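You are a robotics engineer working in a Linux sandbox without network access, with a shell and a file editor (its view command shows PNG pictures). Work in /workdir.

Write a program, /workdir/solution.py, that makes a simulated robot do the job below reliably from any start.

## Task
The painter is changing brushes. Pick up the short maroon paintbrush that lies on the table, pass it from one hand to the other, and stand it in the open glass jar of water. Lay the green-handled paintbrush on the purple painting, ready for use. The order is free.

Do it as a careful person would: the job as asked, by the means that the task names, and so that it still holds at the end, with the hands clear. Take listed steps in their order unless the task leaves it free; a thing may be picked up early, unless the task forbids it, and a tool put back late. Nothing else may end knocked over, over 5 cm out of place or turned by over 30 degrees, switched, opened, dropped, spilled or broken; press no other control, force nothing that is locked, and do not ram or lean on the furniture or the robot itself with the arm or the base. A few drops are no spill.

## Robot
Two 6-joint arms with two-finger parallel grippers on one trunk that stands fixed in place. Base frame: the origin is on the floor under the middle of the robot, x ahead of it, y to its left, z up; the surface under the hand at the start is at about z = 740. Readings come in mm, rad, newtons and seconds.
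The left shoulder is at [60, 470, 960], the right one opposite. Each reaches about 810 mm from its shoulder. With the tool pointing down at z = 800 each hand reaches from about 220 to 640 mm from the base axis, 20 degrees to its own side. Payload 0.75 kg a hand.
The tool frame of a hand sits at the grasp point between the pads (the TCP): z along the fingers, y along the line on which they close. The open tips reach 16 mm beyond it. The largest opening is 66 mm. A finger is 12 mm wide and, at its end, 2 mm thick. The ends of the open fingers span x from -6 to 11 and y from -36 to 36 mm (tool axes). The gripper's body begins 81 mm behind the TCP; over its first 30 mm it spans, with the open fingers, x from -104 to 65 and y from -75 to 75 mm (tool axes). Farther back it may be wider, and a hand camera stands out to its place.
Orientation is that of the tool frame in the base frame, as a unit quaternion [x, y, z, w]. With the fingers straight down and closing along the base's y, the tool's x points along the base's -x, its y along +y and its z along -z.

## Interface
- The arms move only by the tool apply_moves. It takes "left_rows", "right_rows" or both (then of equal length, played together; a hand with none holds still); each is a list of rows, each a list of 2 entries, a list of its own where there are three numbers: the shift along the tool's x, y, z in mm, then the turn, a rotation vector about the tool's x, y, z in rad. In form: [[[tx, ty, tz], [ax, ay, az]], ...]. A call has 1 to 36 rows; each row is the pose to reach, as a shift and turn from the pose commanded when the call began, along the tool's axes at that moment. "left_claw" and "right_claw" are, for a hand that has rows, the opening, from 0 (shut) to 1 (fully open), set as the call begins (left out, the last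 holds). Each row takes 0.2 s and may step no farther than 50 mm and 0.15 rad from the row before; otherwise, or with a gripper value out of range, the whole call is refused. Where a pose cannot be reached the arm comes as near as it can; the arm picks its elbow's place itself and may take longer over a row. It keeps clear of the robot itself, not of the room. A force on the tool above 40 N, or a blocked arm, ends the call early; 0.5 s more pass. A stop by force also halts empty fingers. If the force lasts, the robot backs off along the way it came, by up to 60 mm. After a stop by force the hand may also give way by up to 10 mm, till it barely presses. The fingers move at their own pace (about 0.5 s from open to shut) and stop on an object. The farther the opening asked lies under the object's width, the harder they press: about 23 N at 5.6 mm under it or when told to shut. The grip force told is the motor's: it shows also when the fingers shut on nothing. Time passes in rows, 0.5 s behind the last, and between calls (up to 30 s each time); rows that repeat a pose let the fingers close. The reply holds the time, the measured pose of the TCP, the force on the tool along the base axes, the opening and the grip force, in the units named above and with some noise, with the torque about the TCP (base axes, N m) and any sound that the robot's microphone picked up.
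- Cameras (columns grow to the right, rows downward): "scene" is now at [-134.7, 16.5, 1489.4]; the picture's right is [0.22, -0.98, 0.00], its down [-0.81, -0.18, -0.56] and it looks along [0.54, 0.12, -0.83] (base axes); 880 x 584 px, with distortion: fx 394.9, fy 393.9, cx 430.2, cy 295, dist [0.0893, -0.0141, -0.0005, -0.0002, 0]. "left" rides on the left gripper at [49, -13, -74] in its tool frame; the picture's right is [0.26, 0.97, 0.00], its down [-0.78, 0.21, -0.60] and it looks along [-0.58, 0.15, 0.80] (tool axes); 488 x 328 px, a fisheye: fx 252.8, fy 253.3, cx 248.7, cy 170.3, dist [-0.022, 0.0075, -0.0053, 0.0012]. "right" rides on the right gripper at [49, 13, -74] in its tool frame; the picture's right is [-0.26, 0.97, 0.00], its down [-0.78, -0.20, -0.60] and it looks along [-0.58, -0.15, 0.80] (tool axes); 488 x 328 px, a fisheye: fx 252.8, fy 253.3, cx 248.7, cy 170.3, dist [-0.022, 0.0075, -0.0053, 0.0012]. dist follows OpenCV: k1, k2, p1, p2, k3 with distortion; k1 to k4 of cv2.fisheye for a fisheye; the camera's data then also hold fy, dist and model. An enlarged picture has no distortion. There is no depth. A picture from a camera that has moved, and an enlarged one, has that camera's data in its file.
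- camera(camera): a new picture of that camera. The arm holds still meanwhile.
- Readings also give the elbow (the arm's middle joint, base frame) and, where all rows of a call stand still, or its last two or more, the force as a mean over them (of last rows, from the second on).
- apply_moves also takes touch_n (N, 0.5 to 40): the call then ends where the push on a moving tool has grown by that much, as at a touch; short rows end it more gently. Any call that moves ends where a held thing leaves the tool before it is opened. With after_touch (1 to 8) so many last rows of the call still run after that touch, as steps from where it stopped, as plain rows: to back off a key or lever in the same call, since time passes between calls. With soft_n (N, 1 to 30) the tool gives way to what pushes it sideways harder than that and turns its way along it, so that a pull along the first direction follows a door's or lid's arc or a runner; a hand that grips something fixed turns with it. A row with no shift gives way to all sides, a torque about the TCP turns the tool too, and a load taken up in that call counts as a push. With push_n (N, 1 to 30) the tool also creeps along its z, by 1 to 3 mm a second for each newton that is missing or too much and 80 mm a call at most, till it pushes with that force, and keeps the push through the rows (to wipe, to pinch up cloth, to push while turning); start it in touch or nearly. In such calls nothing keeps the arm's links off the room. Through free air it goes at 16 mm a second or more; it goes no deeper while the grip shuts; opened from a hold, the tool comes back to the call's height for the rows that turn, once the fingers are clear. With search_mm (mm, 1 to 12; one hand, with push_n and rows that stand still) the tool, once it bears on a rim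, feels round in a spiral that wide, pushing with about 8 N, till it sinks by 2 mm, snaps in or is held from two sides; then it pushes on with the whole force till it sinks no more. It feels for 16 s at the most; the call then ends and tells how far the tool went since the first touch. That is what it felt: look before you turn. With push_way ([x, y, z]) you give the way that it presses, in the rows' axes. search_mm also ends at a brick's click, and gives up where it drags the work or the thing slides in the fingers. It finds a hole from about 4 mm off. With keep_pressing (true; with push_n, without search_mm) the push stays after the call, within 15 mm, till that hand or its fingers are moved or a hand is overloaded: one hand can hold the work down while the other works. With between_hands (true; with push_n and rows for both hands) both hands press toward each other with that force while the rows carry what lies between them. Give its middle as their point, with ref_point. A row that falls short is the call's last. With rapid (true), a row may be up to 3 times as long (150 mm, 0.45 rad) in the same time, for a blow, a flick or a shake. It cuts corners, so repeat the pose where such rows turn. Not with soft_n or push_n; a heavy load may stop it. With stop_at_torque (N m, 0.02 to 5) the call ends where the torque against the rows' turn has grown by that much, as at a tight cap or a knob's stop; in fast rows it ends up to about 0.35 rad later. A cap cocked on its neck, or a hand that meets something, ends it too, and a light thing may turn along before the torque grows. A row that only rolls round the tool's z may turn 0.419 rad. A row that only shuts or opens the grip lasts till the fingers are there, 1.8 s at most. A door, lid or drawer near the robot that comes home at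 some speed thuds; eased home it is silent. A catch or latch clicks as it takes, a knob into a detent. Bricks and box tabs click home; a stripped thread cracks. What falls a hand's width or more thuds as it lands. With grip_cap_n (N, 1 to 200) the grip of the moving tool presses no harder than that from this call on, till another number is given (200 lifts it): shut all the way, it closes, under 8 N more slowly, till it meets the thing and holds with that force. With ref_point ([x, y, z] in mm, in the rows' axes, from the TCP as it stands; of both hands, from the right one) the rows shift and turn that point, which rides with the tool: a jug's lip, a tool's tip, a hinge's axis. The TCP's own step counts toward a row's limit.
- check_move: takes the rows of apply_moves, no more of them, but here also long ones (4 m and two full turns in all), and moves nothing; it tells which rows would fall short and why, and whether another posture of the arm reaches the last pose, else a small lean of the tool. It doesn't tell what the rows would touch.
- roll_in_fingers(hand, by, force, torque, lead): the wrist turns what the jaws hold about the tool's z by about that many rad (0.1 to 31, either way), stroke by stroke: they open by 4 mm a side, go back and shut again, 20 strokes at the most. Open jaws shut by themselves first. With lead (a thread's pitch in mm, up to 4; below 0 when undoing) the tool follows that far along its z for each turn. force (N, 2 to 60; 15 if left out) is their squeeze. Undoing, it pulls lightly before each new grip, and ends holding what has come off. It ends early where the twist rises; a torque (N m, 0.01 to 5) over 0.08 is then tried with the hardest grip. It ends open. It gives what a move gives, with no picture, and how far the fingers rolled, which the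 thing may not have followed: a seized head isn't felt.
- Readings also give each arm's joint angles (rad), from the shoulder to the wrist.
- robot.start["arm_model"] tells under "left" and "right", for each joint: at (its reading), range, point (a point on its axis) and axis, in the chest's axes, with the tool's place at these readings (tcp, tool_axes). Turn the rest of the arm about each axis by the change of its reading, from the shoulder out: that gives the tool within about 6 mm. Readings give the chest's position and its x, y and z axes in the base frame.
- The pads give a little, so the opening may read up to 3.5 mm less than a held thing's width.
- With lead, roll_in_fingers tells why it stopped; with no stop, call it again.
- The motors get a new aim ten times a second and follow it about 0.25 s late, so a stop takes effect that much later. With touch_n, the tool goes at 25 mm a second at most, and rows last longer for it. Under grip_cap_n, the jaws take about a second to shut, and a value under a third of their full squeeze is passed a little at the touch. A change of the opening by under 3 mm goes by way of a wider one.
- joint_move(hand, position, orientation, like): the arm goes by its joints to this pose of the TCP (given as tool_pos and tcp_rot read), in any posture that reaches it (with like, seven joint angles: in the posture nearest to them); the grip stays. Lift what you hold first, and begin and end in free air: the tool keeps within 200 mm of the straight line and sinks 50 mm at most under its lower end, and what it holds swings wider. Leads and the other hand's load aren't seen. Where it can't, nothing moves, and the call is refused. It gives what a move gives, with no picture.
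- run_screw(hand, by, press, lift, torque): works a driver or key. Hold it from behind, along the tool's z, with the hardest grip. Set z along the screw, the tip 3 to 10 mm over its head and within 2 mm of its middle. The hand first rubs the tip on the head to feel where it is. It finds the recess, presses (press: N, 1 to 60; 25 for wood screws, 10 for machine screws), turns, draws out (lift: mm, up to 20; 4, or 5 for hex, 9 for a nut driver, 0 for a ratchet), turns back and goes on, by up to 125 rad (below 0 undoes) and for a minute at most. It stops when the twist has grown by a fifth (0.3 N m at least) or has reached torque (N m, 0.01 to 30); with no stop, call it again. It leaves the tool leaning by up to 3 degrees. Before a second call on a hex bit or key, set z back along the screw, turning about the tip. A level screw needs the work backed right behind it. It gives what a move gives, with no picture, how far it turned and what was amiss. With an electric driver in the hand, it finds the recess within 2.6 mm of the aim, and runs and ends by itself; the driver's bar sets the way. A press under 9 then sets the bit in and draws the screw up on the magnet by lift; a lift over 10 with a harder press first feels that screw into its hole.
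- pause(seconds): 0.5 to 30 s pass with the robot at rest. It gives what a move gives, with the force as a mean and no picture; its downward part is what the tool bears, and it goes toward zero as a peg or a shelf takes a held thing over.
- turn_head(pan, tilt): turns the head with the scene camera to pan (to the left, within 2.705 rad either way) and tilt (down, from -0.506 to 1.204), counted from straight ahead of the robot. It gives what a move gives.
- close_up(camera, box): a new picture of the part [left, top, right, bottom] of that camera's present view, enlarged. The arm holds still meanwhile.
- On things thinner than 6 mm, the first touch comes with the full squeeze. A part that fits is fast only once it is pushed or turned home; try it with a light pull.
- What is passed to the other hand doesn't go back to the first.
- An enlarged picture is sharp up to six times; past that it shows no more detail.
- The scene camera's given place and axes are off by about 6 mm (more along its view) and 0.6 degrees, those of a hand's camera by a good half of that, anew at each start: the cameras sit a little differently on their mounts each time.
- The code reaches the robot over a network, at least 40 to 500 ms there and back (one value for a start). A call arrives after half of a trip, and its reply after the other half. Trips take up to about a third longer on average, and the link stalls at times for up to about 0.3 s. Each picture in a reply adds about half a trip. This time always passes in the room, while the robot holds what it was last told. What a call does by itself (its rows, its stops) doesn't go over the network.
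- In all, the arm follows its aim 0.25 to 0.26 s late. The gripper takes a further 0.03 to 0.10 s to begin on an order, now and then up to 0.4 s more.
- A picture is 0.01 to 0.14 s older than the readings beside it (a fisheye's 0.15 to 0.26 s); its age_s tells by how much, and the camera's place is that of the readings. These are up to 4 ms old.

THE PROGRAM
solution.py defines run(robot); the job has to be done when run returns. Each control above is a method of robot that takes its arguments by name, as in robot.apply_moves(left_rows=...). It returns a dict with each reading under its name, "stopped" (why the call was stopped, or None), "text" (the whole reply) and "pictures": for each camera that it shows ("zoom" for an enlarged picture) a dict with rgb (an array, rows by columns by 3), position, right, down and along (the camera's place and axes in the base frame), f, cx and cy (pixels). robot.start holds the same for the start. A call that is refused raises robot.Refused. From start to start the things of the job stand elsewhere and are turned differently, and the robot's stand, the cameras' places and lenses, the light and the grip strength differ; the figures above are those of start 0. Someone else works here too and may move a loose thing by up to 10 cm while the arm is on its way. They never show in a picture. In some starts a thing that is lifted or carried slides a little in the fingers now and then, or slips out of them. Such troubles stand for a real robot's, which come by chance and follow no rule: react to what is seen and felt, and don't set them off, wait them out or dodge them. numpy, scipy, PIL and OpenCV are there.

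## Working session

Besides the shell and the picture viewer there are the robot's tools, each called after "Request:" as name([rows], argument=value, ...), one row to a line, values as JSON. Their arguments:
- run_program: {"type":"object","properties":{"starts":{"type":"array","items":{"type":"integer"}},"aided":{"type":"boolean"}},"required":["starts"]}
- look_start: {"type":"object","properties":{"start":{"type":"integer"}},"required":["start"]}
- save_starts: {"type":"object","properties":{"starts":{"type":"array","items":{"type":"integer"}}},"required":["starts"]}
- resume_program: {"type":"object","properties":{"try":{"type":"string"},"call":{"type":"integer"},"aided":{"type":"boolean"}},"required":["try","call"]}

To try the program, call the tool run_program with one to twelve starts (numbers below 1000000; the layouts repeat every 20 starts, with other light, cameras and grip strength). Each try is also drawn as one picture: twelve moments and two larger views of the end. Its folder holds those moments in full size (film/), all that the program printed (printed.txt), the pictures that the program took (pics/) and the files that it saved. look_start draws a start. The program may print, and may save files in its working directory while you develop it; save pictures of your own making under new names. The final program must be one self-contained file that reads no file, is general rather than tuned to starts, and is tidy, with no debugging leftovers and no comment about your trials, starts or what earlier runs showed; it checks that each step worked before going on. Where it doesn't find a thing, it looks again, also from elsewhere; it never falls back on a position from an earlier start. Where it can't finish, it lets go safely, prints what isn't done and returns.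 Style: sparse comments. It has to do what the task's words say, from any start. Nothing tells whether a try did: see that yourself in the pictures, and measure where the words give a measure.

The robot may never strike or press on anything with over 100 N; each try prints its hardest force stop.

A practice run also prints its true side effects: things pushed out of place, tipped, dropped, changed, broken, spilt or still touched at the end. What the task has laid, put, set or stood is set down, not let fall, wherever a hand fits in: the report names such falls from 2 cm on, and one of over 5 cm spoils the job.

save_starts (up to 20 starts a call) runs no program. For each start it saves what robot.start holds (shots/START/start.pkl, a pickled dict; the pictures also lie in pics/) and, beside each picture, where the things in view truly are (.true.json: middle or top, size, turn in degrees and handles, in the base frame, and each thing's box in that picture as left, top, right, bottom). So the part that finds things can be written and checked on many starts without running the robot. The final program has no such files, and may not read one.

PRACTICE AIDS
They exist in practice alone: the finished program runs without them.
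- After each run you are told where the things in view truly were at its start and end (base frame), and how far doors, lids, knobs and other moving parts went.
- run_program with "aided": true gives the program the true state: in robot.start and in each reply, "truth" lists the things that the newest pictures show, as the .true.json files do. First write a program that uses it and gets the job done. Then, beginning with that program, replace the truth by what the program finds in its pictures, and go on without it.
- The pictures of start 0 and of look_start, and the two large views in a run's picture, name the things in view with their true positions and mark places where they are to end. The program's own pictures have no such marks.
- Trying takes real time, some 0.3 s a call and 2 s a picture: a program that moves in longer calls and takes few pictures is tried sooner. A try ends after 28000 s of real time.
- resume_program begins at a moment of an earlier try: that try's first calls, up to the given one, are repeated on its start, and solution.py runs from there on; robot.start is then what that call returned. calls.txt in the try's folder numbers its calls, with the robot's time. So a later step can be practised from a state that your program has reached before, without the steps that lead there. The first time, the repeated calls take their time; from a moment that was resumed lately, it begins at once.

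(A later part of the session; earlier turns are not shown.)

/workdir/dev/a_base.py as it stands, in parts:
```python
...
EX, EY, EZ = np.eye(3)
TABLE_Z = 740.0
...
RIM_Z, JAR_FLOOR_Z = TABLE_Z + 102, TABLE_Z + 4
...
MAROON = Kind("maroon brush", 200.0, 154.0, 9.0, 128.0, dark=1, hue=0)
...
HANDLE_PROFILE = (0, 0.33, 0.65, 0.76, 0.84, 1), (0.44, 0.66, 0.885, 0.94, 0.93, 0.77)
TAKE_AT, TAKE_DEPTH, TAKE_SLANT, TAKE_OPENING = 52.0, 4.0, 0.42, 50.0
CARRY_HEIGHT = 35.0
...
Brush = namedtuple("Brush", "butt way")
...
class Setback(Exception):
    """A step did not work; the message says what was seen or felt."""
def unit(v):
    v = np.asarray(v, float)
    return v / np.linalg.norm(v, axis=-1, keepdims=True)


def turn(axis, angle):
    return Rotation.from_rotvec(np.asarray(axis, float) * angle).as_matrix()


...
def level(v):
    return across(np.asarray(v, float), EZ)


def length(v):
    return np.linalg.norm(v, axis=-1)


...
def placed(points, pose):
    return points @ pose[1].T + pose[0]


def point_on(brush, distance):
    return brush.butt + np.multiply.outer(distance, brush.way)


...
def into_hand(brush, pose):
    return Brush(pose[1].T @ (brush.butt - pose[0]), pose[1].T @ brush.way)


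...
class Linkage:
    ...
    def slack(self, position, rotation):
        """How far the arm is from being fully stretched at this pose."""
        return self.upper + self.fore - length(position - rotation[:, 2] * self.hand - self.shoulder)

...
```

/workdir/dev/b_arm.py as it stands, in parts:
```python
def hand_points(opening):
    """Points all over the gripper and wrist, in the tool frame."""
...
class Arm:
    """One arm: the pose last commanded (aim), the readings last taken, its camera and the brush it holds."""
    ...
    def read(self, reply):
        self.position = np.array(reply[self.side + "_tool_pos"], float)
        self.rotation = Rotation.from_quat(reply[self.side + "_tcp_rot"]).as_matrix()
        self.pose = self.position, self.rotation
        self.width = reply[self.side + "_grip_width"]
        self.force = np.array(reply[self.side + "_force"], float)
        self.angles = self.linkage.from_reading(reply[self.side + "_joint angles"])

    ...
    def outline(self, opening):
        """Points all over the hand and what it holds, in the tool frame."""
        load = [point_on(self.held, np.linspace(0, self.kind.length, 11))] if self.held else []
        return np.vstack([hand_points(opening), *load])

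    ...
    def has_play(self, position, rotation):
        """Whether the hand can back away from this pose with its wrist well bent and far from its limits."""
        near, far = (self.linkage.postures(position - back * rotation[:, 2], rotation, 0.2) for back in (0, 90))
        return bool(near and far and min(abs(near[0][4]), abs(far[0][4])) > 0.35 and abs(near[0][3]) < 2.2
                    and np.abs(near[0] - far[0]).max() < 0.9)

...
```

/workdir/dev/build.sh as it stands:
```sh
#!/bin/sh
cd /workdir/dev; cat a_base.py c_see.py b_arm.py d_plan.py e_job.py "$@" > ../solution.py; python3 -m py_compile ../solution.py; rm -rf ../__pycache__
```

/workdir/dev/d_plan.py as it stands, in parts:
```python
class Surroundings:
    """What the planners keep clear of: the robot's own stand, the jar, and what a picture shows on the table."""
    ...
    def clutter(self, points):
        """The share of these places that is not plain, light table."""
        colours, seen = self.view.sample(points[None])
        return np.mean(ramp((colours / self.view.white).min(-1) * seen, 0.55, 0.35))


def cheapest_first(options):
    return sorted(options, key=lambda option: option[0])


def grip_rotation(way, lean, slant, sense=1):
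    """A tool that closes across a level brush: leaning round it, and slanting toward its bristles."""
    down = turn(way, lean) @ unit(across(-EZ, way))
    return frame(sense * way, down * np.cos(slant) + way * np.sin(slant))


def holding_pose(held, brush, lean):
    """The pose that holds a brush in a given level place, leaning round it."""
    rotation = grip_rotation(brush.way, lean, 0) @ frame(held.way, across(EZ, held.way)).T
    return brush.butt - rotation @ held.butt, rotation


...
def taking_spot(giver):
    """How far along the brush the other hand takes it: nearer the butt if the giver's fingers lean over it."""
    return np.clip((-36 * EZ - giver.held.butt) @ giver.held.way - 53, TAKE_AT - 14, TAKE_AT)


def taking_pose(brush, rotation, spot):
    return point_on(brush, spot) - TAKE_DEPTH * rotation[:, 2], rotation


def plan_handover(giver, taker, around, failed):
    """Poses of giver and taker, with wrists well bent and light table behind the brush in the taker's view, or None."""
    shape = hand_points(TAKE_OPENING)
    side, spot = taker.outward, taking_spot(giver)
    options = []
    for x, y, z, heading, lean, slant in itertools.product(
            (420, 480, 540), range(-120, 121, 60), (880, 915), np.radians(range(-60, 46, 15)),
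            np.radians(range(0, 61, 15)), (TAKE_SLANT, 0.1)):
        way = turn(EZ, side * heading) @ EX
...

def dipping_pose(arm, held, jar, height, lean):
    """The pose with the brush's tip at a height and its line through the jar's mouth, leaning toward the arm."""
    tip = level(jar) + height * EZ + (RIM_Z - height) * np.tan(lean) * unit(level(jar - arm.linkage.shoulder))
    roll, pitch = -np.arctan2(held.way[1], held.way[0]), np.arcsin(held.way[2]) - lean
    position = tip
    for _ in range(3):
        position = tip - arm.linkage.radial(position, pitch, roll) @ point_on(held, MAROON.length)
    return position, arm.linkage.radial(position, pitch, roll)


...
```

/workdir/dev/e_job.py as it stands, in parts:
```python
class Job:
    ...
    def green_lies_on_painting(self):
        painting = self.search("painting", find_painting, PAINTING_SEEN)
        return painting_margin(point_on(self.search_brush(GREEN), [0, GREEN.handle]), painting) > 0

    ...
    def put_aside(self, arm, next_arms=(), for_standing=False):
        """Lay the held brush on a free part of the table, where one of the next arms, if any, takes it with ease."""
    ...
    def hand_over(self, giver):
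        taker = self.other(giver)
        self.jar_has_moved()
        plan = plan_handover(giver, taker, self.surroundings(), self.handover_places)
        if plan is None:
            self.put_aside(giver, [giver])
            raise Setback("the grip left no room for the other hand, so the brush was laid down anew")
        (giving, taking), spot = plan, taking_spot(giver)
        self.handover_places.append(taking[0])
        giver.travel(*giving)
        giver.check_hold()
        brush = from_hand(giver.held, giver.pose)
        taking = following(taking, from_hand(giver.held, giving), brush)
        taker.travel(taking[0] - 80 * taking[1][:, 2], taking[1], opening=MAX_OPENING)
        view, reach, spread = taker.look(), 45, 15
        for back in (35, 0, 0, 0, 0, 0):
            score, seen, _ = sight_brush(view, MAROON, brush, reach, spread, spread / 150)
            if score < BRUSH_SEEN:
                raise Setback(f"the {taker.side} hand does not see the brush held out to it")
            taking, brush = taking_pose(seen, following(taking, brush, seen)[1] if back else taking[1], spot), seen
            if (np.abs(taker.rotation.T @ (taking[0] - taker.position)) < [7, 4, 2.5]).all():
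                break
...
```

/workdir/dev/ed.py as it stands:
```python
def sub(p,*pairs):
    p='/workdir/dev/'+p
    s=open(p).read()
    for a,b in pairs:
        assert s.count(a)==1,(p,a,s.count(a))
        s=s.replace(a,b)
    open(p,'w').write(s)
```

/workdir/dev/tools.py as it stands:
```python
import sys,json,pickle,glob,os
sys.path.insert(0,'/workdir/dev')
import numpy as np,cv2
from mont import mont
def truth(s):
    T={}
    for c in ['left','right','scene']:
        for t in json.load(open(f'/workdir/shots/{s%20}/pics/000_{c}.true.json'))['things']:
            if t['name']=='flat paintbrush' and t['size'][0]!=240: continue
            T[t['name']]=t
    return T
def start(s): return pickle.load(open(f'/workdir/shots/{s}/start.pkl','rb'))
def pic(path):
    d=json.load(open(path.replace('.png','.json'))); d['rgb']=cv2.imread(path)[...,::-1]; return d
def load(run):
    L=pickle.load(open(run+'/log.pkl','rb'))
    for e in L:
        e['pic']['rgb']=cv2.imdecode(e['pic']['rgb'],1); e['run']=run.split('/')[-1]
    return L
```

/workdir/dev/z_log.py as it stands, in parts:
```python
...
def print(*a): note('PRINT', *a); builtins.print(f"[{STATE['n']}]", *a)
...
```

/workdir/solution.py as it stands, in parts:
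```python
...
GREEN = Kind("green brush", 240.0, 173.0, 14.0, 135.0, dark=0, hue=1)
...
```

```bash
cd /workdir; python3 - <<'E'
exec(open('/workdir/dev/ed.py').read())
s=open('/workdir/dev/d_plan.py').read()
old=s[s.index('def plan_handover'):s.index('def dipping_pose')]
sub('d_plan.py',(old,'''def plan_meetings(giver, taker):
    """Costs, slants and spreads with which both hands fit on the brush and the taker sees it clear of the giver."""
    shape, brush = hand_points(TAKE_OPENING), Brush(np.zeros(3), EX)
    for slant, spread in itertools.product((TAKE_SLANT, 0.1), np.radians([90, 105, 120, 135])):
        giving = holding_pose(giver.held, brush, taker.outward * spread)
        taking = taking_pose(brush, grip_rotation(brush.way, 0, slant), taking_spot(giver))
        gap = cKDTree(placed(shape, giving)).query(placed(shape, taking))[0].min()
        eye = placed(taker.lens.origin - TAKE_RUN_UP * EZ, taking)
        silhouette = cKDTree(unit(placed(hand_points(MAROON.thickness), giving) - eye))
        overlap = np.mean(silhouette.query(unit(point_on(brush, np.arange(0, 101, 5)) - eye))[0] < 0.06)
        if gap > 18 and overlap < 0.45:
            yield 2 * (TAKE_SLANT - slant) + (spread - 1.75) ** 2 + max(38 - gap, 0) / 8 + 3 * overlap, slant, spread


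def plan_handover(giver, taker, around, failed):
    """Poses of giver and taker, with wrists well bent and light table behind the brush in the taker's view, or None."""
    side, spot = taker.outward, taking_spot(giver)
    options = []
    for x, y, z, heading, lean, (cost, slant, spread) in itertools.product(
            (420, 480, 540), range(-120, 121, 60), (880, 915), np.radians(range(-60, 46, 15)),
            np.radians(range(0, 61, 15)), plan_meetings(giver, taker)):
        place, way = np.array([x, side * y, z]), turn(EZ, side * heading) @ EX
        brush = Brush(place - MAROON.belly * way, way)
        giving = holding_pose(giver.held, brush, side * (spread - lean))
        taking = taking_pose(brush, grip_rotation(way, -side * lean, slant), spot)
        # Once passed, a brush that falls must be within the taker's reach.
        too_far = max(length(level(place - taker.linkage.shoulder)) - 620, 0)
        cost += (abs(x - 480) / 300 + abs(y - 40) / 300 + (z - 880) / 100 + too_far / 80 + abs(heading) / 2
                 + abs(lean - 0.4) / 2 + sum(length(taking[0] - earlier) < 70 for earlier in failed))
        if giver.linkage.slack(*giving) > 25 and taker.linkage.slack(*taking) > 30:
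            options.append((cost, brush, giving, taking))
    shape, choice, lowest = hand_points(TAKE_OPENING), None, np.inf
    for cost, brush, giving, taking in cheapest_first(options):
        if cost < lowest and giver.has_play(*giving) and taker.has_play(*taking):
            eye, handle = placed(taker.lens.origin, taking), point_on(brush, np.arange(-20, 110, 10))
            rays = np.vstack([handle + y * taking[1][:, 1] for y in (-15, 0, 15)]) - eye
            backdrop = eye + rays * (TABLE_Z - eye[2]) / np.minimum(rays[:, 2:], -1)
            room = around.room(np.vstack([placed(giver.outline(TAKE_OPENING), giving), placed(shape, taking)]))
            cost += 6 * around.clutter(backdrop) + max(60 - room, 0) / 30
            if room > 30 and cost < lowest:
                choice, lowest = (giving, taking), cost
    return choice


'''),("    shape, choice, lowest = hand_points(TAKE_OPENING), None, np.inf\n","    loaded, empty = giver.outline(TAKE_OPENING), hand_points(TAKE_OPENING)\n    choice, lowest = None, np.inf\n"),
("placed(giver.outline(TAKE_OPENING), giving), placed(shape, taking)","placed(loaded, giving), placed(empty, taking)"))
sub('a_base.py',("TAKE_OPENING = 52.0, 4.0, 0.42, 50.0","TAKE_OPENING, TAKE_RUN_UP = 52.0, 4.0, 0.42, 50.0, 80.0"))
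sub('e_job.py',("taking[0] - 80 * taking[1][:, 2]","taking[0] - TAKE_RUN_UP * taking[1][:, 2]"),
('''        if plan is None:
            self.put_aside(giver, [giver])
            raise Setback("the grip left no room for the other hand, so the brush was laid down anew")
''','''        if plan is None or len(self.handover_places) > 2:
            self.handover_places.clear()
            self.put_aside(giver, [giver])
            raise Setback("the grip did not suit the other hand, so the brush was laid down anew")
'''))
E
cat > /tmp/h.py <<'E'
exec(open('/workdir/dev/lib.py').read())
import time,types
st=start(0); rb=types.SimpleNamespace(start=st); L,R=Arm(rb,'left'),Arm(rb,'right'); R.kind=MAROON
jar=np.array([498,-29,842.])
A=Surroundings(None,jar,RIM_Z); A.clutter=lambda p:np.mean((p[:,0]<200)|(p[:,1]<-400)|(length(level(p-jar))<60))
b=Brush(0*EX,EX)
for sense in (1,-1):
  for at in (128,114):
    for sl in (-30,0,10,20,30,40):
        r=grip_rotation(EX,0,np.radians(sl),sense); R.held=into_hand(b,(at*EX-11.5*r[:,2],r)); t=time.time(); p=plan_handover(R,L,A,[])
        print(sense,at,sl,'spot',round(taking_spot(R)),[(round(float(c),1),s,round(np.degrees(p))) for c,s,p in sorted(plan_meetings(R,L))[:3]],p and p[0][0],round(time.time()-t,1))
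E
python3 /tmp/h.py
```

```text
1 128 -30 spot 52 [(0.0, 0.42, 105), (0.0, 0.42, 90), (0.1, 0.42, 120)] [414.3  50.  915. ] 3.2
1 128 0 spot 52 [(0.0, 0.42, 105), (0.0, 0.42, 90), (0.4, 0.42, 120)] [470.4 114.4 918. ] 2.9
1 128 10 spot 52 [(0.1, 0.42, 105), (0.4, 0.42, 120), (0.9, 0.1, 120)] [470.6 113.4 915. ] 3.9
1 128 20 spot 52 [(1.3, 0.42, 120), (1.5, 0.42, 105), (2.2, 0.1, 120)] [468.7  58.  915. ] 3.1
1 128 30 spot 51 [(2.8, 0.42, 105), (3.4, 0.42, 120), (4.1, 0.1, 120)] [468.9  57.  915. ] 2.2
1 128 40 spot 44 [] None 0.0
1 114 -30 spot 52 [(0.3, 0.42, 105), (0.3, 0.42, 90), (0.4, 0.42, 120)] [407.2 122.2 880. ] 4.1
1 114 0 spot 52 [(0.5, 0.42, 105), (0.6, 0.42, 90), (0.8, 0.42, 120)] [463.4 126.6 918. ] 3.6
1 114 10 spot 52 [(1.6, 0.42, 105), (1.8, 0.42, 120), (2.0, 0.42, 90)] [461.  123.6 917.9] 3.3
1 114 20 spot 45 [(2.4, 0.42, 105), (2.4, 0.42, 120), (2.9, 0.42, 90)] [461.7  70.1 915. ] 3.0
1 114 30 spot 38 [(3.2, 0.42, 105), (4.3, 0.1, 120)] [400.2 110.  880. ] 1.3
1 114 40 spot 38 [] None 0.0
-1 128 -30 spot 52 [(0.0, 0.42, 105), (0.0, 0.42, 90), (0.1, 0.42, 120)] [414.3  50.  915. ] 3.4
-1 128 0 spot 52 [(0.0, 0.42, 105), (0.0, 0.42, 90), (0.4, 0.42, 120)] [470.4 114.4 918. ] 2.5
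-1 128 10 spot 52 [(0.1, 0.42, 105), (0.4, 0.42, 120), (0.9, 0.1, 120)] [470.6 113.4 915. ] 2.7
-1 128 20 spot 52 [(2.0, 0.42, 120), (2.1, 0.42, 105), (2.3, 0.1, 120)] [468.7  58.  915. ] 2.6
-1 128 30 spot 51 [] None 0.0
-1 128 40 spot 44 [] None 0.0
-1 114 -30 spot 52 [(0.3, 0.42, 105), (0.3, 0.42, 90), (0.4, 0.42, 120)] [407.2  62.2 915. ] 3.3
-1 114 0 spot 52 [(0.5, 0.42, 105), (0.6, 0.42, 90), (0.8, 0.42, 120)] [463.4 126.6 918. ] 2.7
-1 114 10 spot 52 [(1.6, 0.42, 105), (1.8, 0.42, 120), (2.0, 0.42, 90)] [461.  123.6 917.9] 2.5
-1 114 20 spot 45 [(2.4, 0.42, 120), (2.7, 0.42, 105), (3.3, 0.1, 120)] [461.7  70.1 915. ] 2.0
-1 114 30 spot 38 [] None 0.0
-1 114 40 spot 38 [] None 0.0
```

```bash
cd /workdir; dev/build.sh; awk 'length>120' solution.py; md5sum solution.py
```

```text
da05420c0499ab2a1d799e6f21ea5815  solution.py
```

Request:
run_program(starts=[91,20011,300031,84,88,98,73,72,75,77,79,63])

```text
start 91: the program ran to its end; ended at 511 s after 289 calls; force stops 0; side effects: none; picture: runs/016_start91/film.png
truly, at the start (base frame, mm): short maroon paintbrush middle [650.0, -218.0, 744.0], turned 1.0 degrees; brush jar top [513.0, -31.0, 744.0], turned 4.0 degrees; flat paintbrush middle [312.0, 223.0, 747.0], turned -94.0 degrees; painted canvas panel middle [510.0, 230.0, 742.0], turned 180.0 degrees; glass jar middle [513.0, -31.0, 791.0], turned 4.0 degrees; sky blue paint pot middle [540.0, 469.0, 751.0], turned 116.0 degrees; mauve paint pot middle [582.0, 468.0, 751.0], turned 5.0 degrees; black paint pot middle [541.0, 511.0, 751.0], turned 5.0 degrees; pink paint pot middle [624.0, 467.0, 751.0], turned -32.0 degrees
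truly, at the end (base frame, mm): short maroon paintbrush middle [531.0, -39.0, 841.0], turned 162.0 degrees; brush jar top [513.0, -31.0, 744.0], turned 4.0 degrees; flat paintbrush middle [509.0, 241.0, 751.0], turned -90.0 degrees; painted canvas panel middle [515.0, 230.0, 742.0], turned 180.0 degrees; sky blue paint pot middle [540.0, 469.0, 751.0], turned 116.0 degrees; black paint pot middle [541.0, 511.0, 751.0], turned 5.0 degrees; mauve paint pot middle [582.0, 468.0, 751.0], turned 5.0 degrees; grey paint pot middle [583.0, 510.0, 751.0], turned -32.0 degrees
Setback: the grip did not suit the other hand, so the brush was laid down anew
Done: the green brush is lying on the painting.
Done: the maroon brush is standing in the jar.

start 20011: the program ran to its end; ended at 446 s after 296 calls; force stops 0; side effects: none; picture: runs/016_start20011/film.png
truly, at the start (base frame, mm): short maroon paintbrush middle [650.0, -217.0, 744.0], turned 2.0 degrees; brush jar top [513.0, -31.0, 744.0], turned 4.0 degrees; flat paintbrush middle [312.0, 223.0, 747.0], turned -94.0 degrees; painted canvas panel middle [510.0, 230.0, 742.0], turned -180.0 degrees; glass jar middle [513.0, -31.0, 791.0], turned 4.0 degrees; sky blue paint pot middle [540.0, 469.0, 751.0], turned 116.0 degrees; mauve paint pot middle [582.0, 468.0, 751.0], turned 5.0 degrees; black paint pot middle [541.0, 511.0, 751.0], turned 5.0 degrees; pink paint pot middle [624.0, 467.0, 751.0], turned -32.0 degrees; grey paint pot middle [583.0, 510.0, 751.0], turned -32.0 degrees
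truly, at the end (base frame, mm): short maroon paintbrush middle [532.0, -35.0, 842.0], turned 172.0 degrees; brush jar top [513.0, -31.0, 744.0], turned 4.0 degrees; flat paintbrush middle [507.0, 244.0, 751.0], turned -90.0 degrees; painted canvas panel middle [515.0, 230.0, 742.0], turned -180.0 degrees; sky blue paint pot middle [540.0, 469.0, 751.0], turned 116.0 degrees; black paint pot middle [541.0, 511.0, 751.0], turned 5.0 degrees; mauve paint pot middle [582.0, 468.0, 751.0], turned 5.0 degrees; grey paint pot middle [583.0, 510.0, 751.0], turned -32.0 degrees
Setback: the grip did not suit the other hand, so the brush was laid down anew
Done: the green brush is lying on the painting.
Done: the maroon brush is standing in the jar.

start 300031: the program ran to its end; ended at 466 s after 298 calls; force stops 0; side effects: none; picture: runs/016_start300031/film.png
truly, at the start (base frame, mm): short maroon paintbrush middle [650.0, -218.0, 744.0], turned 1.0 degrees; brush jar top [513.0, -31.0, 744.0], turned 4.0 degrees; flat paintbrush middle [312.0, 223.0, 747.0], turned -94.0 degrees; painted canvas panel middle [510.0, 230.0, 742.0], turned 180.0 degrees; glass jar middle [513.0, -31.0, 791.0], turned 4.0 degrees; sky blue paint pot middle [540.0, 469.0, 751.0], turned 116.0 degrees; mauve paint pot middle [582.0, 468.0, 751.0], turned 5.0 degrees; black paint pot middle [541.0, 511.0, 751.0], turned 5.0 degrees
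truly, at the end (base frame, mm): short maroon paintbrush middle [529.0, -30.0, 834.0], turned -176.0 degrees; brush jar top [513.0, -31.0, 744.0], turned 4.0 degrees; flat paintbrush middle [500.0, 233.0, 751.0], turned -88.0 degrees; painted canvas panel middle [521.0, 230.0, 742.0], turned -180.0 degrees; sky blue paint pot middle [540.0, 469.0, 751.0], turned 116.0 degrees; black paint pot middle [541.0, 511.0, 751.0], turned 5.0 degrees; mauve paint pot middle [582.0, 468.0, 751.0], turned 5.0 degrees; grey paint pot middle [583.0, 510.0, 751.0], turned -32.0 degrees
Setback: the grip did not suit the other hand, so the brush was laid down anew
Done: the green brush is lying on the painting.
Done: the maroon brush is standing in the jar.

start 84: the program ran to its end; ended at 354 s after 215 calls; force stops 0; side effects: none; picture: runs/016_start84/film.png
truly, at the start (base frame, mm): short maroon paintbrush middle [596.0, -261.0, 744.0], turned -39.0 degrees; brush jar top [474.0, 28.0, 744.0], turned -12.0 degrees; flat paintbrush middle [269.0, 325.0, 747.0], turned -95.0 degrees; painted canvas panel middle [460.0, 280.0, 742.0], turned 180.0 degrees; glass jar middle [474.0, 28.0, 791.0], turned -12.0 degrees; lid middle [650.0, -100.0, 747.0], turned 180.0 degrees; sky blue paint pot middle [490.0, 519.0, 751.0], turned 116.0 degrees; mauve paint pot middle [532.0, 518.0, 751.0], turned 5.0 degrees
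truly, at the end (base frame, mm): short maroon paintbrush middle [459.0, 15.0, 842.0], turned 30.0 degrees; brush jar top [474.0, 28.0, 744.0], turned -12.0 degrees; flat paintbrush middle [462.0, 267.0, 751.0], turned -90.0 degrees; painted canvas panel middle [460.0, 280.0, 742.0], turned 180.0 degrees; sky blue paint pot middle [490.0, 519.0, 751.0], turned 116.0 degrees; black paint pot middle [491.0, 561.0, 751.0], turned 5.0 degrees; mauve paint pot middle [532.0, 518.0, 751.0], turned 5.0 degrees; grey paint pot middle [533.0, 560.0, 751.0], turned -32.0 degrees; pink paint pot middle [574.0, 517.0, 751.0], turned -32.0 degrees; red paint pot middle [575.0, 559.0, 751.0], turned -69.0 degrees
Done: the green brush is lying on the painting.
Done: the maroon brush is standing in the jar.

start 88: the program ran to its end; ended at 342 s after 214 calls; force stops 0; side effects: none; picture: runs/016_start88/film.png
truly, at the start (base frame, mm): short maroon paintbrush middle [659.0, -323.0, 744.0], turned -77.0 degrees; brush jar top [476.0, -8.0, 744.0], turned -141.0 degrees; flat paintbrush middle [365.0, 238.0, 747.0], turned -81.0 degrees; painted canvas panel middle [610.0, 230.0, 742.0], turned 180.0 degrees; glass jar middle [476.0, -8.0, 791.0], turned -141.0 degrees; sky blue paint pot middle [640.0, 469.0, 751.0], turned 116.0 degrees; black paint pot middle [641.0, 511.0, 751.0], turned 5.0 degrees; mauve paint pot middle [682.0, 468.0, 751.0], turned 5.0 degrees
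truly, at the end (base frame, mm): short maroon paintbrush middle [494.0, -15.0, 841.0], turned 168.0 degrees; brush jar top [476.0, -8.0, 744.0], turned -141.0 degrees; flat paintbrush middle [585.0, 242.0, 751.0], turned -107.0 degrees; painted canvas panel middle [607.0, 231.0, 742.0], turned 180.0 degrees
Done: the green brush is lying on the painting.
Done: the maroon brush is standing in the jar.

start 98: the program ran to its end; ended at 361 s after 220 calls; force stops 0; side effects: none; picture: runs/016_start98/film.png
truly, at the start (base frame, mm): short maroon paintbrush middle [536.0, -229.0, 744.0], turned -21.0 degrees; brush jar top [512.0, -107.0, 744.0], turned -116.0 degrees; flat paintbrush middle [306.0, 373.0, 747.0], turned -79.0 degrees; painted canvas panel middle [510.0, 230.0, 742.0], turned 180.0 degrees; sky blue paint pot middle [540.0, 469.0, 751.0], turned 116.0 degrees; mauve paint pot middle [582.0, 468.0, 751.0], turned 5.0 degrees; black paint pot middle [541.0, 511.0, 751.0], turned 5.0 degrees; pink paint pot middle [624.0, 467.0, 751.0], turned -32.0 degrees; grey paint pot middle [583.0, 510.0, 751.0], turned -32.0 degrees; paint palette middle [646.0, 488.0, 748.0], turned 179.0 degrees; red paint pot middle [625.0, 509.0, 751.0], turned -69.0 degrees; ice blue paint pot middle [666.0, 466.0, 751.0], turned 116.0 degrees; glass jar middle [512.0, -107.0, 791.0], turned -116.0 degrees
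truly, at the end (base frame, mm): short maroon paintbrush middle [493.0, -107.0, 841.0], turned -6.0 degrees; brush jar top [512.0, -107.0, 744.0], turned -116.0 degrees; flat paintbrush middle [511.0, 239.0, 751.0], turned -77.0 degrees; painted canvas panel middle [510.0, 229.0, 742.0], turned 180.0 degrees; sky blue paint pot middle [540.0, 469.0, 751.0], turned 116.0 degrees; black paint pot middle [541.0, 511.0, 751.0], turned 5.0 degrees; mauve paint pot middle [582.0, 468.0, 751.0], turned 5.0 degrees; grey paint pot middle [583.0, 510.0, 751.0], turned -32.0 degrees; paint rag middle [517.0, 679.0, 749.0], its own corners [[586.0, 772.0, 743.0], [451.0, 778.0, 755.0], [451.0, 583.0, 754.0], [589.0, 584.0, 750.0]], 63% lying open
Done: the green brush is lying on the painting.
Done: the maroon brush is standing in the jar.

start 73: the program ran to its end; ended at 417 s after 291 calls; force stops 0; side effects: none; picture: runs/016_start73/film.png
truly, at the start (base frame, mm): short maroon paintbrush middle [289.0, -414.0, 744.0], turned -130.0 degrees; brush jar top [305.0, -266.0, 744.0], turned -116.0 degrees; flat paintbrush middle [613.0, 241.0, 747.0], turned 28.0 degrees; painted canvas panel middle [523.0, -127.0, 742.0], turned 135.0 degrees; glass jar middle [305.0, -266.0, 791.0], turned -116.0 degrees; lid middle [389.0, -530.0, 747.0], turned 135.0 degrees
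truly, at the end (base frame, mm): short maroon paintbrush middle [305.0, -251.0, 833.0], turned -83.0 degrees; flat paintbrush middle [538.0, -127.0, 751.0], turned 16.0 degrees; painted canvas panel middle [521.0, -123.0, 742.0], turned 135.0 degrees; lid middle [389.0, -530.0, 747.0], turned 135.0 degrees; glass jar middle [305.0, -266.0, 791.0], turned -116.0 degrees; flat paintbrush middle [298.0, -790.0, 864.0], turned 159.0 degrees; round paintbrush middle [322.0, -774.0, 834.0], turned 109.0 degrees; flat paintbrush middle [370.0, -791.0, 853.0], turned -1.0 degrees; flat paintbrush middle [344.0, -778.0, 832.0], turned 56.0 degrees; tablet middle [677.0, 647.0, 1034.0], turned 136.0 degrees; flat paintbrush middle [303.0, -810.0, 827.0], turned 174.0 degrees; long maroon paintbrush middle [302.0, -840.0, 880.0], turned -143.0 degrees; flat paintbrush middle [360.0, -804.0, 827.0], turned -29.0 degrees; flat paintbrush middle [309.0, -820.0, 823.0], turned -162.0 degrees; round paintbrush middle [352.0, -828.0, 835.0], turned -38.0 degrees
Setback: the left arm does not reach the painting
Done: the green brush is lying on the painting.
Done: the maroon brush is standing in the jar.

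start 72: the program ran to its end; ended at 333 s after 207 calls; force stops 0; side effects: none; picture: runs/016_start72/film.png
truly, at the start (base frame, mm): short maroon paintbrush middle [474.0, -141.0, 744.0], turned 162.0 degrees; brush jar top [529.0, -43.0, 744.0], turned -75.0 degrees; flat paintbrush middle [315.0, 265.0, 747.0], turned -93.0 degrees; painted canvas panel middle [510.0, 230.0, 742.0], turned 180.0 degrees; glass jar middle [529.0, -43.0, 791.0], turned -75.0 degrees; sky blue paint pot middle [540.0, 469.0, 751.0], turned 116.0 degrees; mauve paint pot middle [582.0, 468.0, 751.0], turned 5.0 degrees; black paint pot middle [541.0, 511.0, 751.0], turned 5.0 degrees; pink paint pot middle [624.0, 467.0, 751.0], turned -32.0 degrees; grey paint pot middle [583.0, 510.0, 751.0], turned -32.0 degrees; red paint pot middle [625.0, 509.0, 751.0], turned -69.0 degrees; paint palette middle [646.0, 488.0, 748.0], turned 179.0 degrees; ice blue paint pot middle [666.0, 466.0, 751.0], turned 116.0 degrees; coral paint pot middle [667.0, 508.0, 751.0], turned 5.0 degrees; violet paint pot middle [708.0, 465.0, 751.0], turned 42.0 degrees; cream paint pot middle [709.0, 507.0, 751.0], turned 5.0 degrees
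truly, at the end (base frame, mm): short maroon paintbrush middle [510.0, -41.0, 841.0], turned 4.0 degrees; flat paintbrush middle [506.0, 230.0, 751.0], turned -87.0 degrees; painted canvas panel middle [515.0, 230.0, 742.0], turned -180.0 degrees; sky blue paint pot middle [540.0, 469.0, 751.0], turned 116.0 degrees; black paint pot middle [541.0, 511.0, 751.0], turned 5.0 degrees; mauve paint pot middle [582.0, 468.0, 751.0], turned 5.0 degrees; grey paint pot middle [583.0, 510.0, 751.0], turned -32.0 degrees
Done: the green brush is lying on the painting.
Done: the maroon brush is standing in the jar.

start 75: the program ran to its end; ended at 292 s after 207 calls; force stops 0; side effects: none; picture: runs/016_start75/film.png
truly, at the start (base frame, mm): short maroon paintbrush middle [358.0, -129.0, 744.0], turned -161.0 degrees; flat paintbrush middle [287.0, 280.0, 747.0], turned -112.0 degrees; painted canvas panel middle [510.0, 230.0, 742.0], turned -180.0 degrees; glass jar middle [520.0, -51.0, 791.0], turned -164.0 degrees; sky blue paint pot middle [540.0, 469.0, 751.0], turned 116.0 degrees; mauve paint pot middle [582.0, 468.0, 751.0], turned 5.0 degrees; black paint pot middle [541.0, 511.0, 751.0], turned 5.0 degrees; lid middle [700.0, -150.0, 747.0], turned -180.0 degrees
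truly, at the end (base frame, mm): short maroon paintbrush middle [503.0, -41.0, 841.0], turned -29.0 degrees; flat paintbrush middle [535.0, 234.0, 751.0], turned -119.0 degrees; painted canvas panel middle [505.0, 233.0, 742.0], turned -180.0 degrees; sky blue paint pot middle [540.0, 469.0, 751.0], turned 116.0 degrees; black paint pot middle [541.0, 511.0, 751.0], turned 5.0 degrees; mauve paint pot middle [582.0, 468.0, 751.0], turned 5.0 degrees; grey paint pot middle [583.0, 510.0, 751.0], turned -32.0 degrees
Done: the green brush is lying on the painting.
Done: the maroon brush is standing in the jar.

start 77: the program ran to its end; ended at 353 s after 224 calls; force stops 0; side effects: none; picture: runs/016_start77/film.png
truly, at the start (base frame, mm): short maroon paintbrush middle [310.0, -122.0, 744.0], turned 147.0 degrees; brush jar top [463.0, -41.0, 744.0], turned -93.0 degrees; flat paintbrush middle [256.0, 373.0, 747.0], turned 105.0 degrees; painted canvas panel middle [460.0, 230.0, 742.0], turned 180.0 degrees; glass jar middle [463.0, -41.0, 791.0], turned -93.0 degrees; sky blue paint pot middle [490.0, 469.0, 751.0], turned 116.0 degrees; mauve paint pot middle [532.0, 468.0, 751.0], turned 5.0 degrees; black paint pot middle [491.0, 511.0, 751.0], turned 5.0 degrees; grey paint pot middle [533.0, 510.0, 751.0], turned -32.0 degrees; pink paint pot middle [574.0, 467.0, 751.0], turned -32.0 degrees; red paint pot middle [575.0, 509.0, 751.0], turned -69.0 degrees; paint palette middle [596.0, 488.0, 748.0], turned 179.0 degrees; ice blue paint pot middle [616.0, 466.0, 751.0], turned 116.0 degrees; lid middle [650.0, -150.0, 747.0], turned 180.0 degrees; coral paint pot middle [617.0, 508.0, 751.0], turned 5.0 degrees; violet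 paint pot middle [658.0, 465.0, 751.0], turned 42.0 degrees
truly, at the end (base frame, mm): short maroon paintbrush middle [479.0, -53.0, 841.0], turned 134.0 degrees; brush jar top [463.0, -41.0, 744.0], turned -93.0 degrees; flat paintbrush middle [459.0, 219.0, 751.0], turned 109.0 degrees; painted canvas panel middle [461.0, 230.0, 742.0], turned 180.0 degrees; sky blue paint pot middle [490.0, 469.0, 751.0], turned 116.0 degrees; black paint pot middle [491.0, 511.0, 751.0], turned 5.0 degrees; mauve paint pot middle [532.0, 468.0, 751.0], turned 5.0 degrees; grey paint pot middle [533.0, 510.0, 751.0], turned -32.0 degrees; paint rag middle [467.0, 679.0, 749.0], its own corners [[536.0, 772.0, 743.0], [401.0, 778.0, 755.0], [401.0, 583.0, 754.0], [539.0, 584.0, 750.0]], 63% lying open; pink paint pot middle [574.0, 467.0, 751.0], turned -32.0 degrees; red paint pot middle [575.0, 509.0, 751.0], turned -69.0 degrees
Done: the green brush is lying on the painting.
Done: the maroon brush is standing in the jar.

start 79: the program ran to its end; ended at 329 s after 213 calls; force stops 0; side effects: none; picture: runs/016_start79/film.png
truly, at the start (base frame, mm): short maroon paintbrush middle [444.0, -95.0, 744.0], turned 169.0 degrees; brush jar top [495.0, -3.0, 744.0], turned -90.0 degrees; flat paintbrush middle [248.0, 336.0, 747.0], turned -86.0 degrees; painted canvas panel middle [510.0, 230.0, 742.0], turned -180.0 degrees; glass jar middle [495.0, -3.0, 791.0], turned -90.0 degrees; sky blue paint pot middle [540.0, 469.0, 751.0], turned 116.0 degrees; mauve paint pot middle [582.0, 468.0, 751.0], turned 5.0 degrees; black paint pot middle [541.0, 511.0, 751.0], turned 5.0 degrees; grey paint pot middle [583.0, 510.0, 751.0], turned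 -32.0 degrees; pink paint pot middle [624.0, 467.0, 751.0], turned -32.0 degrees; red paint pot middle [625.0, 509.0, 751.0], turned -69.0 degrees; paint palette middle [646.0, 488.0, 748.0], turned 179.0 degrees; ice blue paint pot middle [666.0, 467.0, 751.0], turned 116.0 degrees; coral paint pot middle [667.0, 509.0, 751.0], turned 5.0 degrees; lid middle [700.0, -150.0, 747.0], turned -180.0 degrees; violet paint pot middle [708.0, 466.0, 751.0], turned 42.0 degrees
truly, at the end (base frame, mm): short maroon paintbrush middle [513.0, 6.0, 841.0], turned -149.0 degrees; brush jar top [495.0, -3.0, 744.0], turned -90.0 degrees; flat paintbrush middle [495.0, 209.0, 751.0], turned -91.0 degrees; painted canvas panel middle [510.0, 230.0, 742.0], turned -180.0 degrees; sky blue paint pot middle [540.0, 469.0, 751.0], turned 116.0 degrees; black paint pot middle [541.0, 511.0, 751.0], turned 5.0 degrees; mauve paint pot middle [582.0, 468.0, 751.0], turned 5.0 degrees; grey paint pot middle [583.0, 510.0, 751.0], turned -32.0 degrees
Done: the green brush is lying on the painting.
Done: the maroon brush is standing in the jar.

start 63: the program ran to its end; ended at 364 s after 215 calls; force stops 0; side effects: none; picture: runs/016_start63/film.png
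truly, at the start (base frame, mm): short maroon paintbrush middle [441.0, -149.0, 744.0], turned 148.0 degrees; brush jar top [301.0, -56.0, 744.0], turned 94.0 degrees; flat paintbrush middle [241.0, 309.0, 747.0], turned -89.0 degrees; painted canvas panel middle [510.0, 230.0, 742.0], turned -180.0 degrees; glass jar middle [301.0, -56.0, 791.0], turned 94.0 degrees; sky blue paint pot middle [540.0, 469.0, 751.0], turned 116.0 degrees; mauve paint pot middle [582.0, 468.0, 751.0], turned 5.0 degrees; black paint pot middle [541.0, 511.0, 751.0], turned 5.0 degrees; grey paint pot middle [583.0, 510.0, 751.0], turned -32.0 degrees; pink paint pot middle [624.0, 467.0, 751.0], turned -32.0 degrees; red paint pot middle [625.0, 509.0, 751.0], turned -69.0 degrees; paint palette middle [646.0, 488.0, 748.0], turned 179.0 degrees
truly, at the end (base frame, mm): short maroon paintbrush middle [282.0, -60.0, 841.0], turned 7.0 degrees; brush jar top [301.0, -56.0, 744.0], turned 94.0 degrees; flat paintbrush middle [541.0, 221.0, 751.0], turned -89.0 degrees; painted canvas panel middle [511.0, 230.0, 742.0], turned 180.0 degrees; sky blue paint pot middle [540.0, 469.0, 751.0], turned 116.0 degrees; black paint pot middle [541.0, 511.0, 751.0], turned 5.0 degrees; mauve paint pot middle [582.0, 468.0, 751.0], turned 5.0 degrees; grey paint pot middle [583.0, 510.0, 751.0], turned -32.0 degrees
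Done: the green brush is lying on the painting.
Done: the maroon brush is standing in the jar.
```

```bash
cd /workdir; cp solution.py dev/good_016.py; python3 - <<'E'
import cv2,numpy as np,glob
ims=[]
for r in ('300031','91','73'):
    f=sorted(glob.glob(f'/workdir/runs/016_start{r}/pics/*zoom.png'))[-1]
    im=cv2.imread(f); ims.append(cv2.resize(im,(int(im.shape[1]*600/im.shape[0]),600)))
cv2.imwrite('/tmp/m.png',np.hstack(ims))
E
```

```text
(no output)
```

View /tmp/m.png

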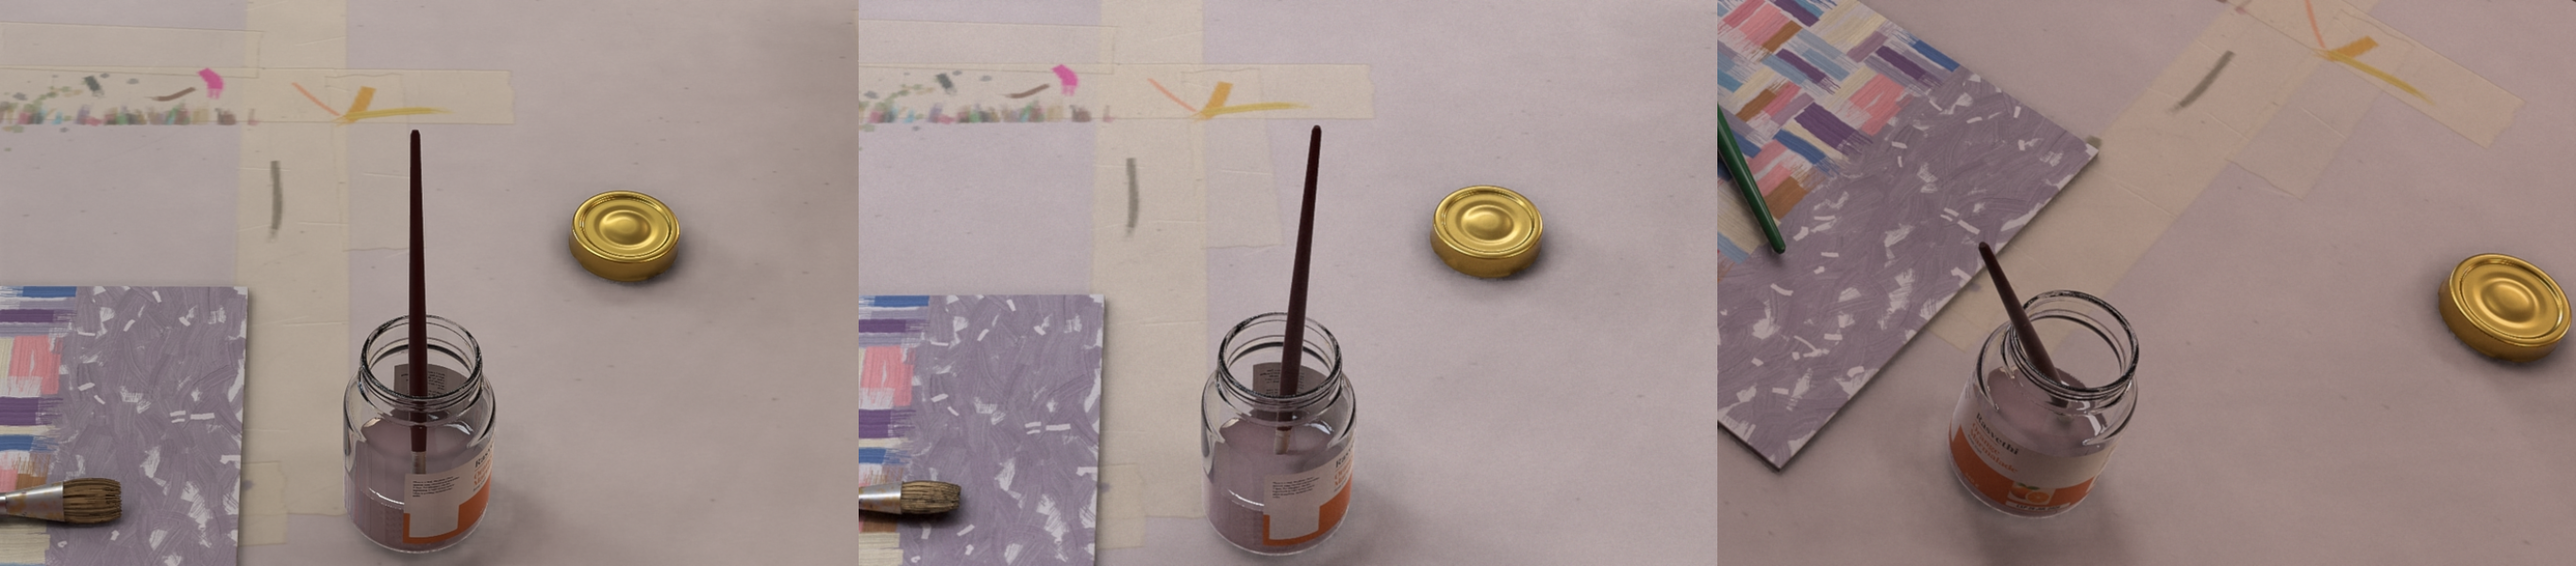

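View /workdir/runs/016_start73/film.png

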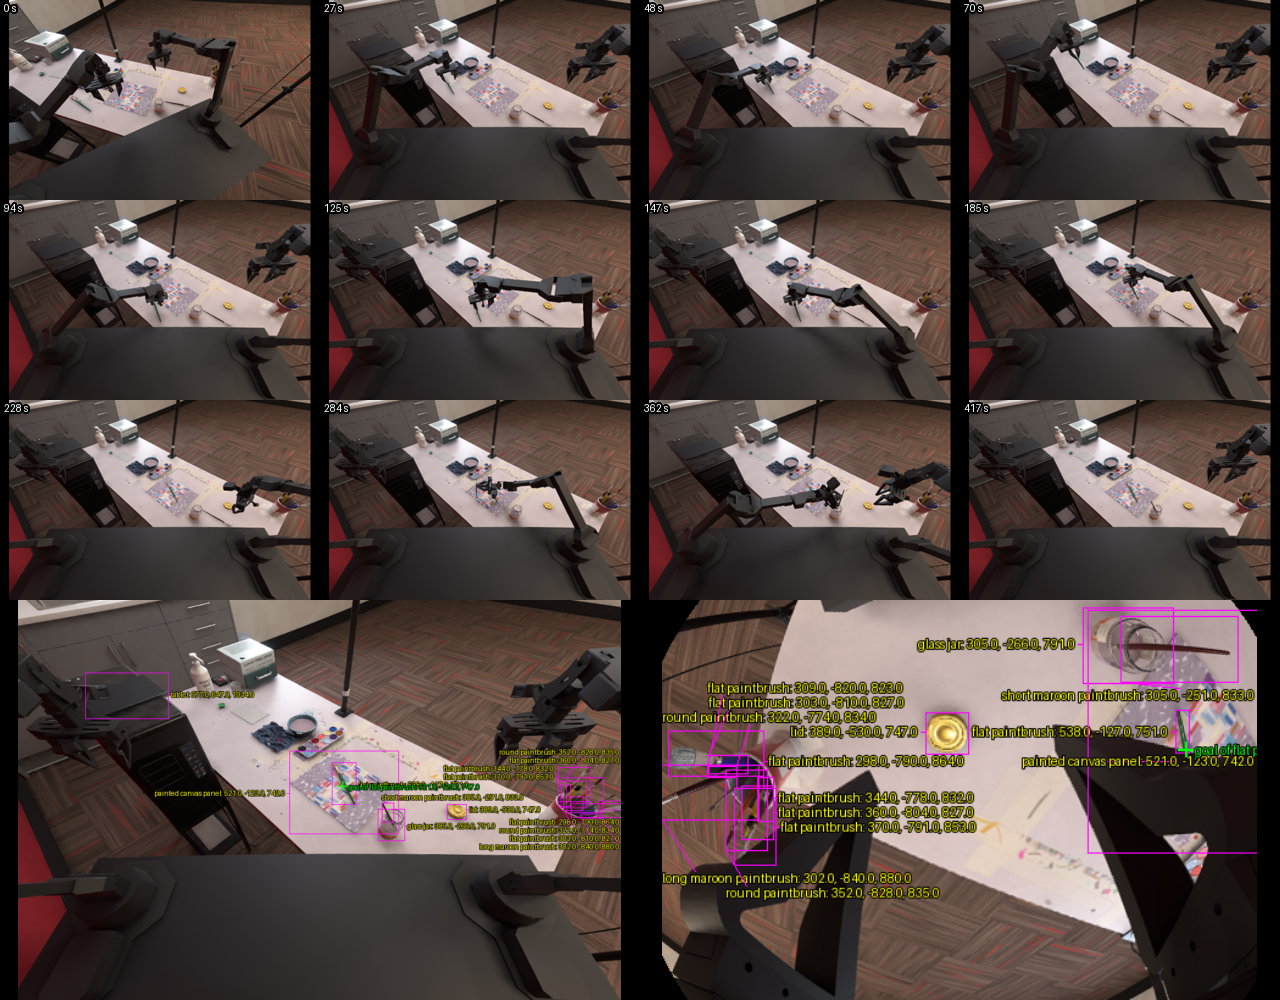

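```bash
cd /workdir; python3 - <<'E'
exec(open('/workdir/dev/ed.py').read())
sub('e_job.py',("[0, GREEN.handle]), painting) > 0","[0, GREEN.length]), painting) > 3"))
E
dev/build.sh; md5sum solution.py
```

```text
b9095b2d4cb07fea6dcfd4557e0539f7  solution.py
```

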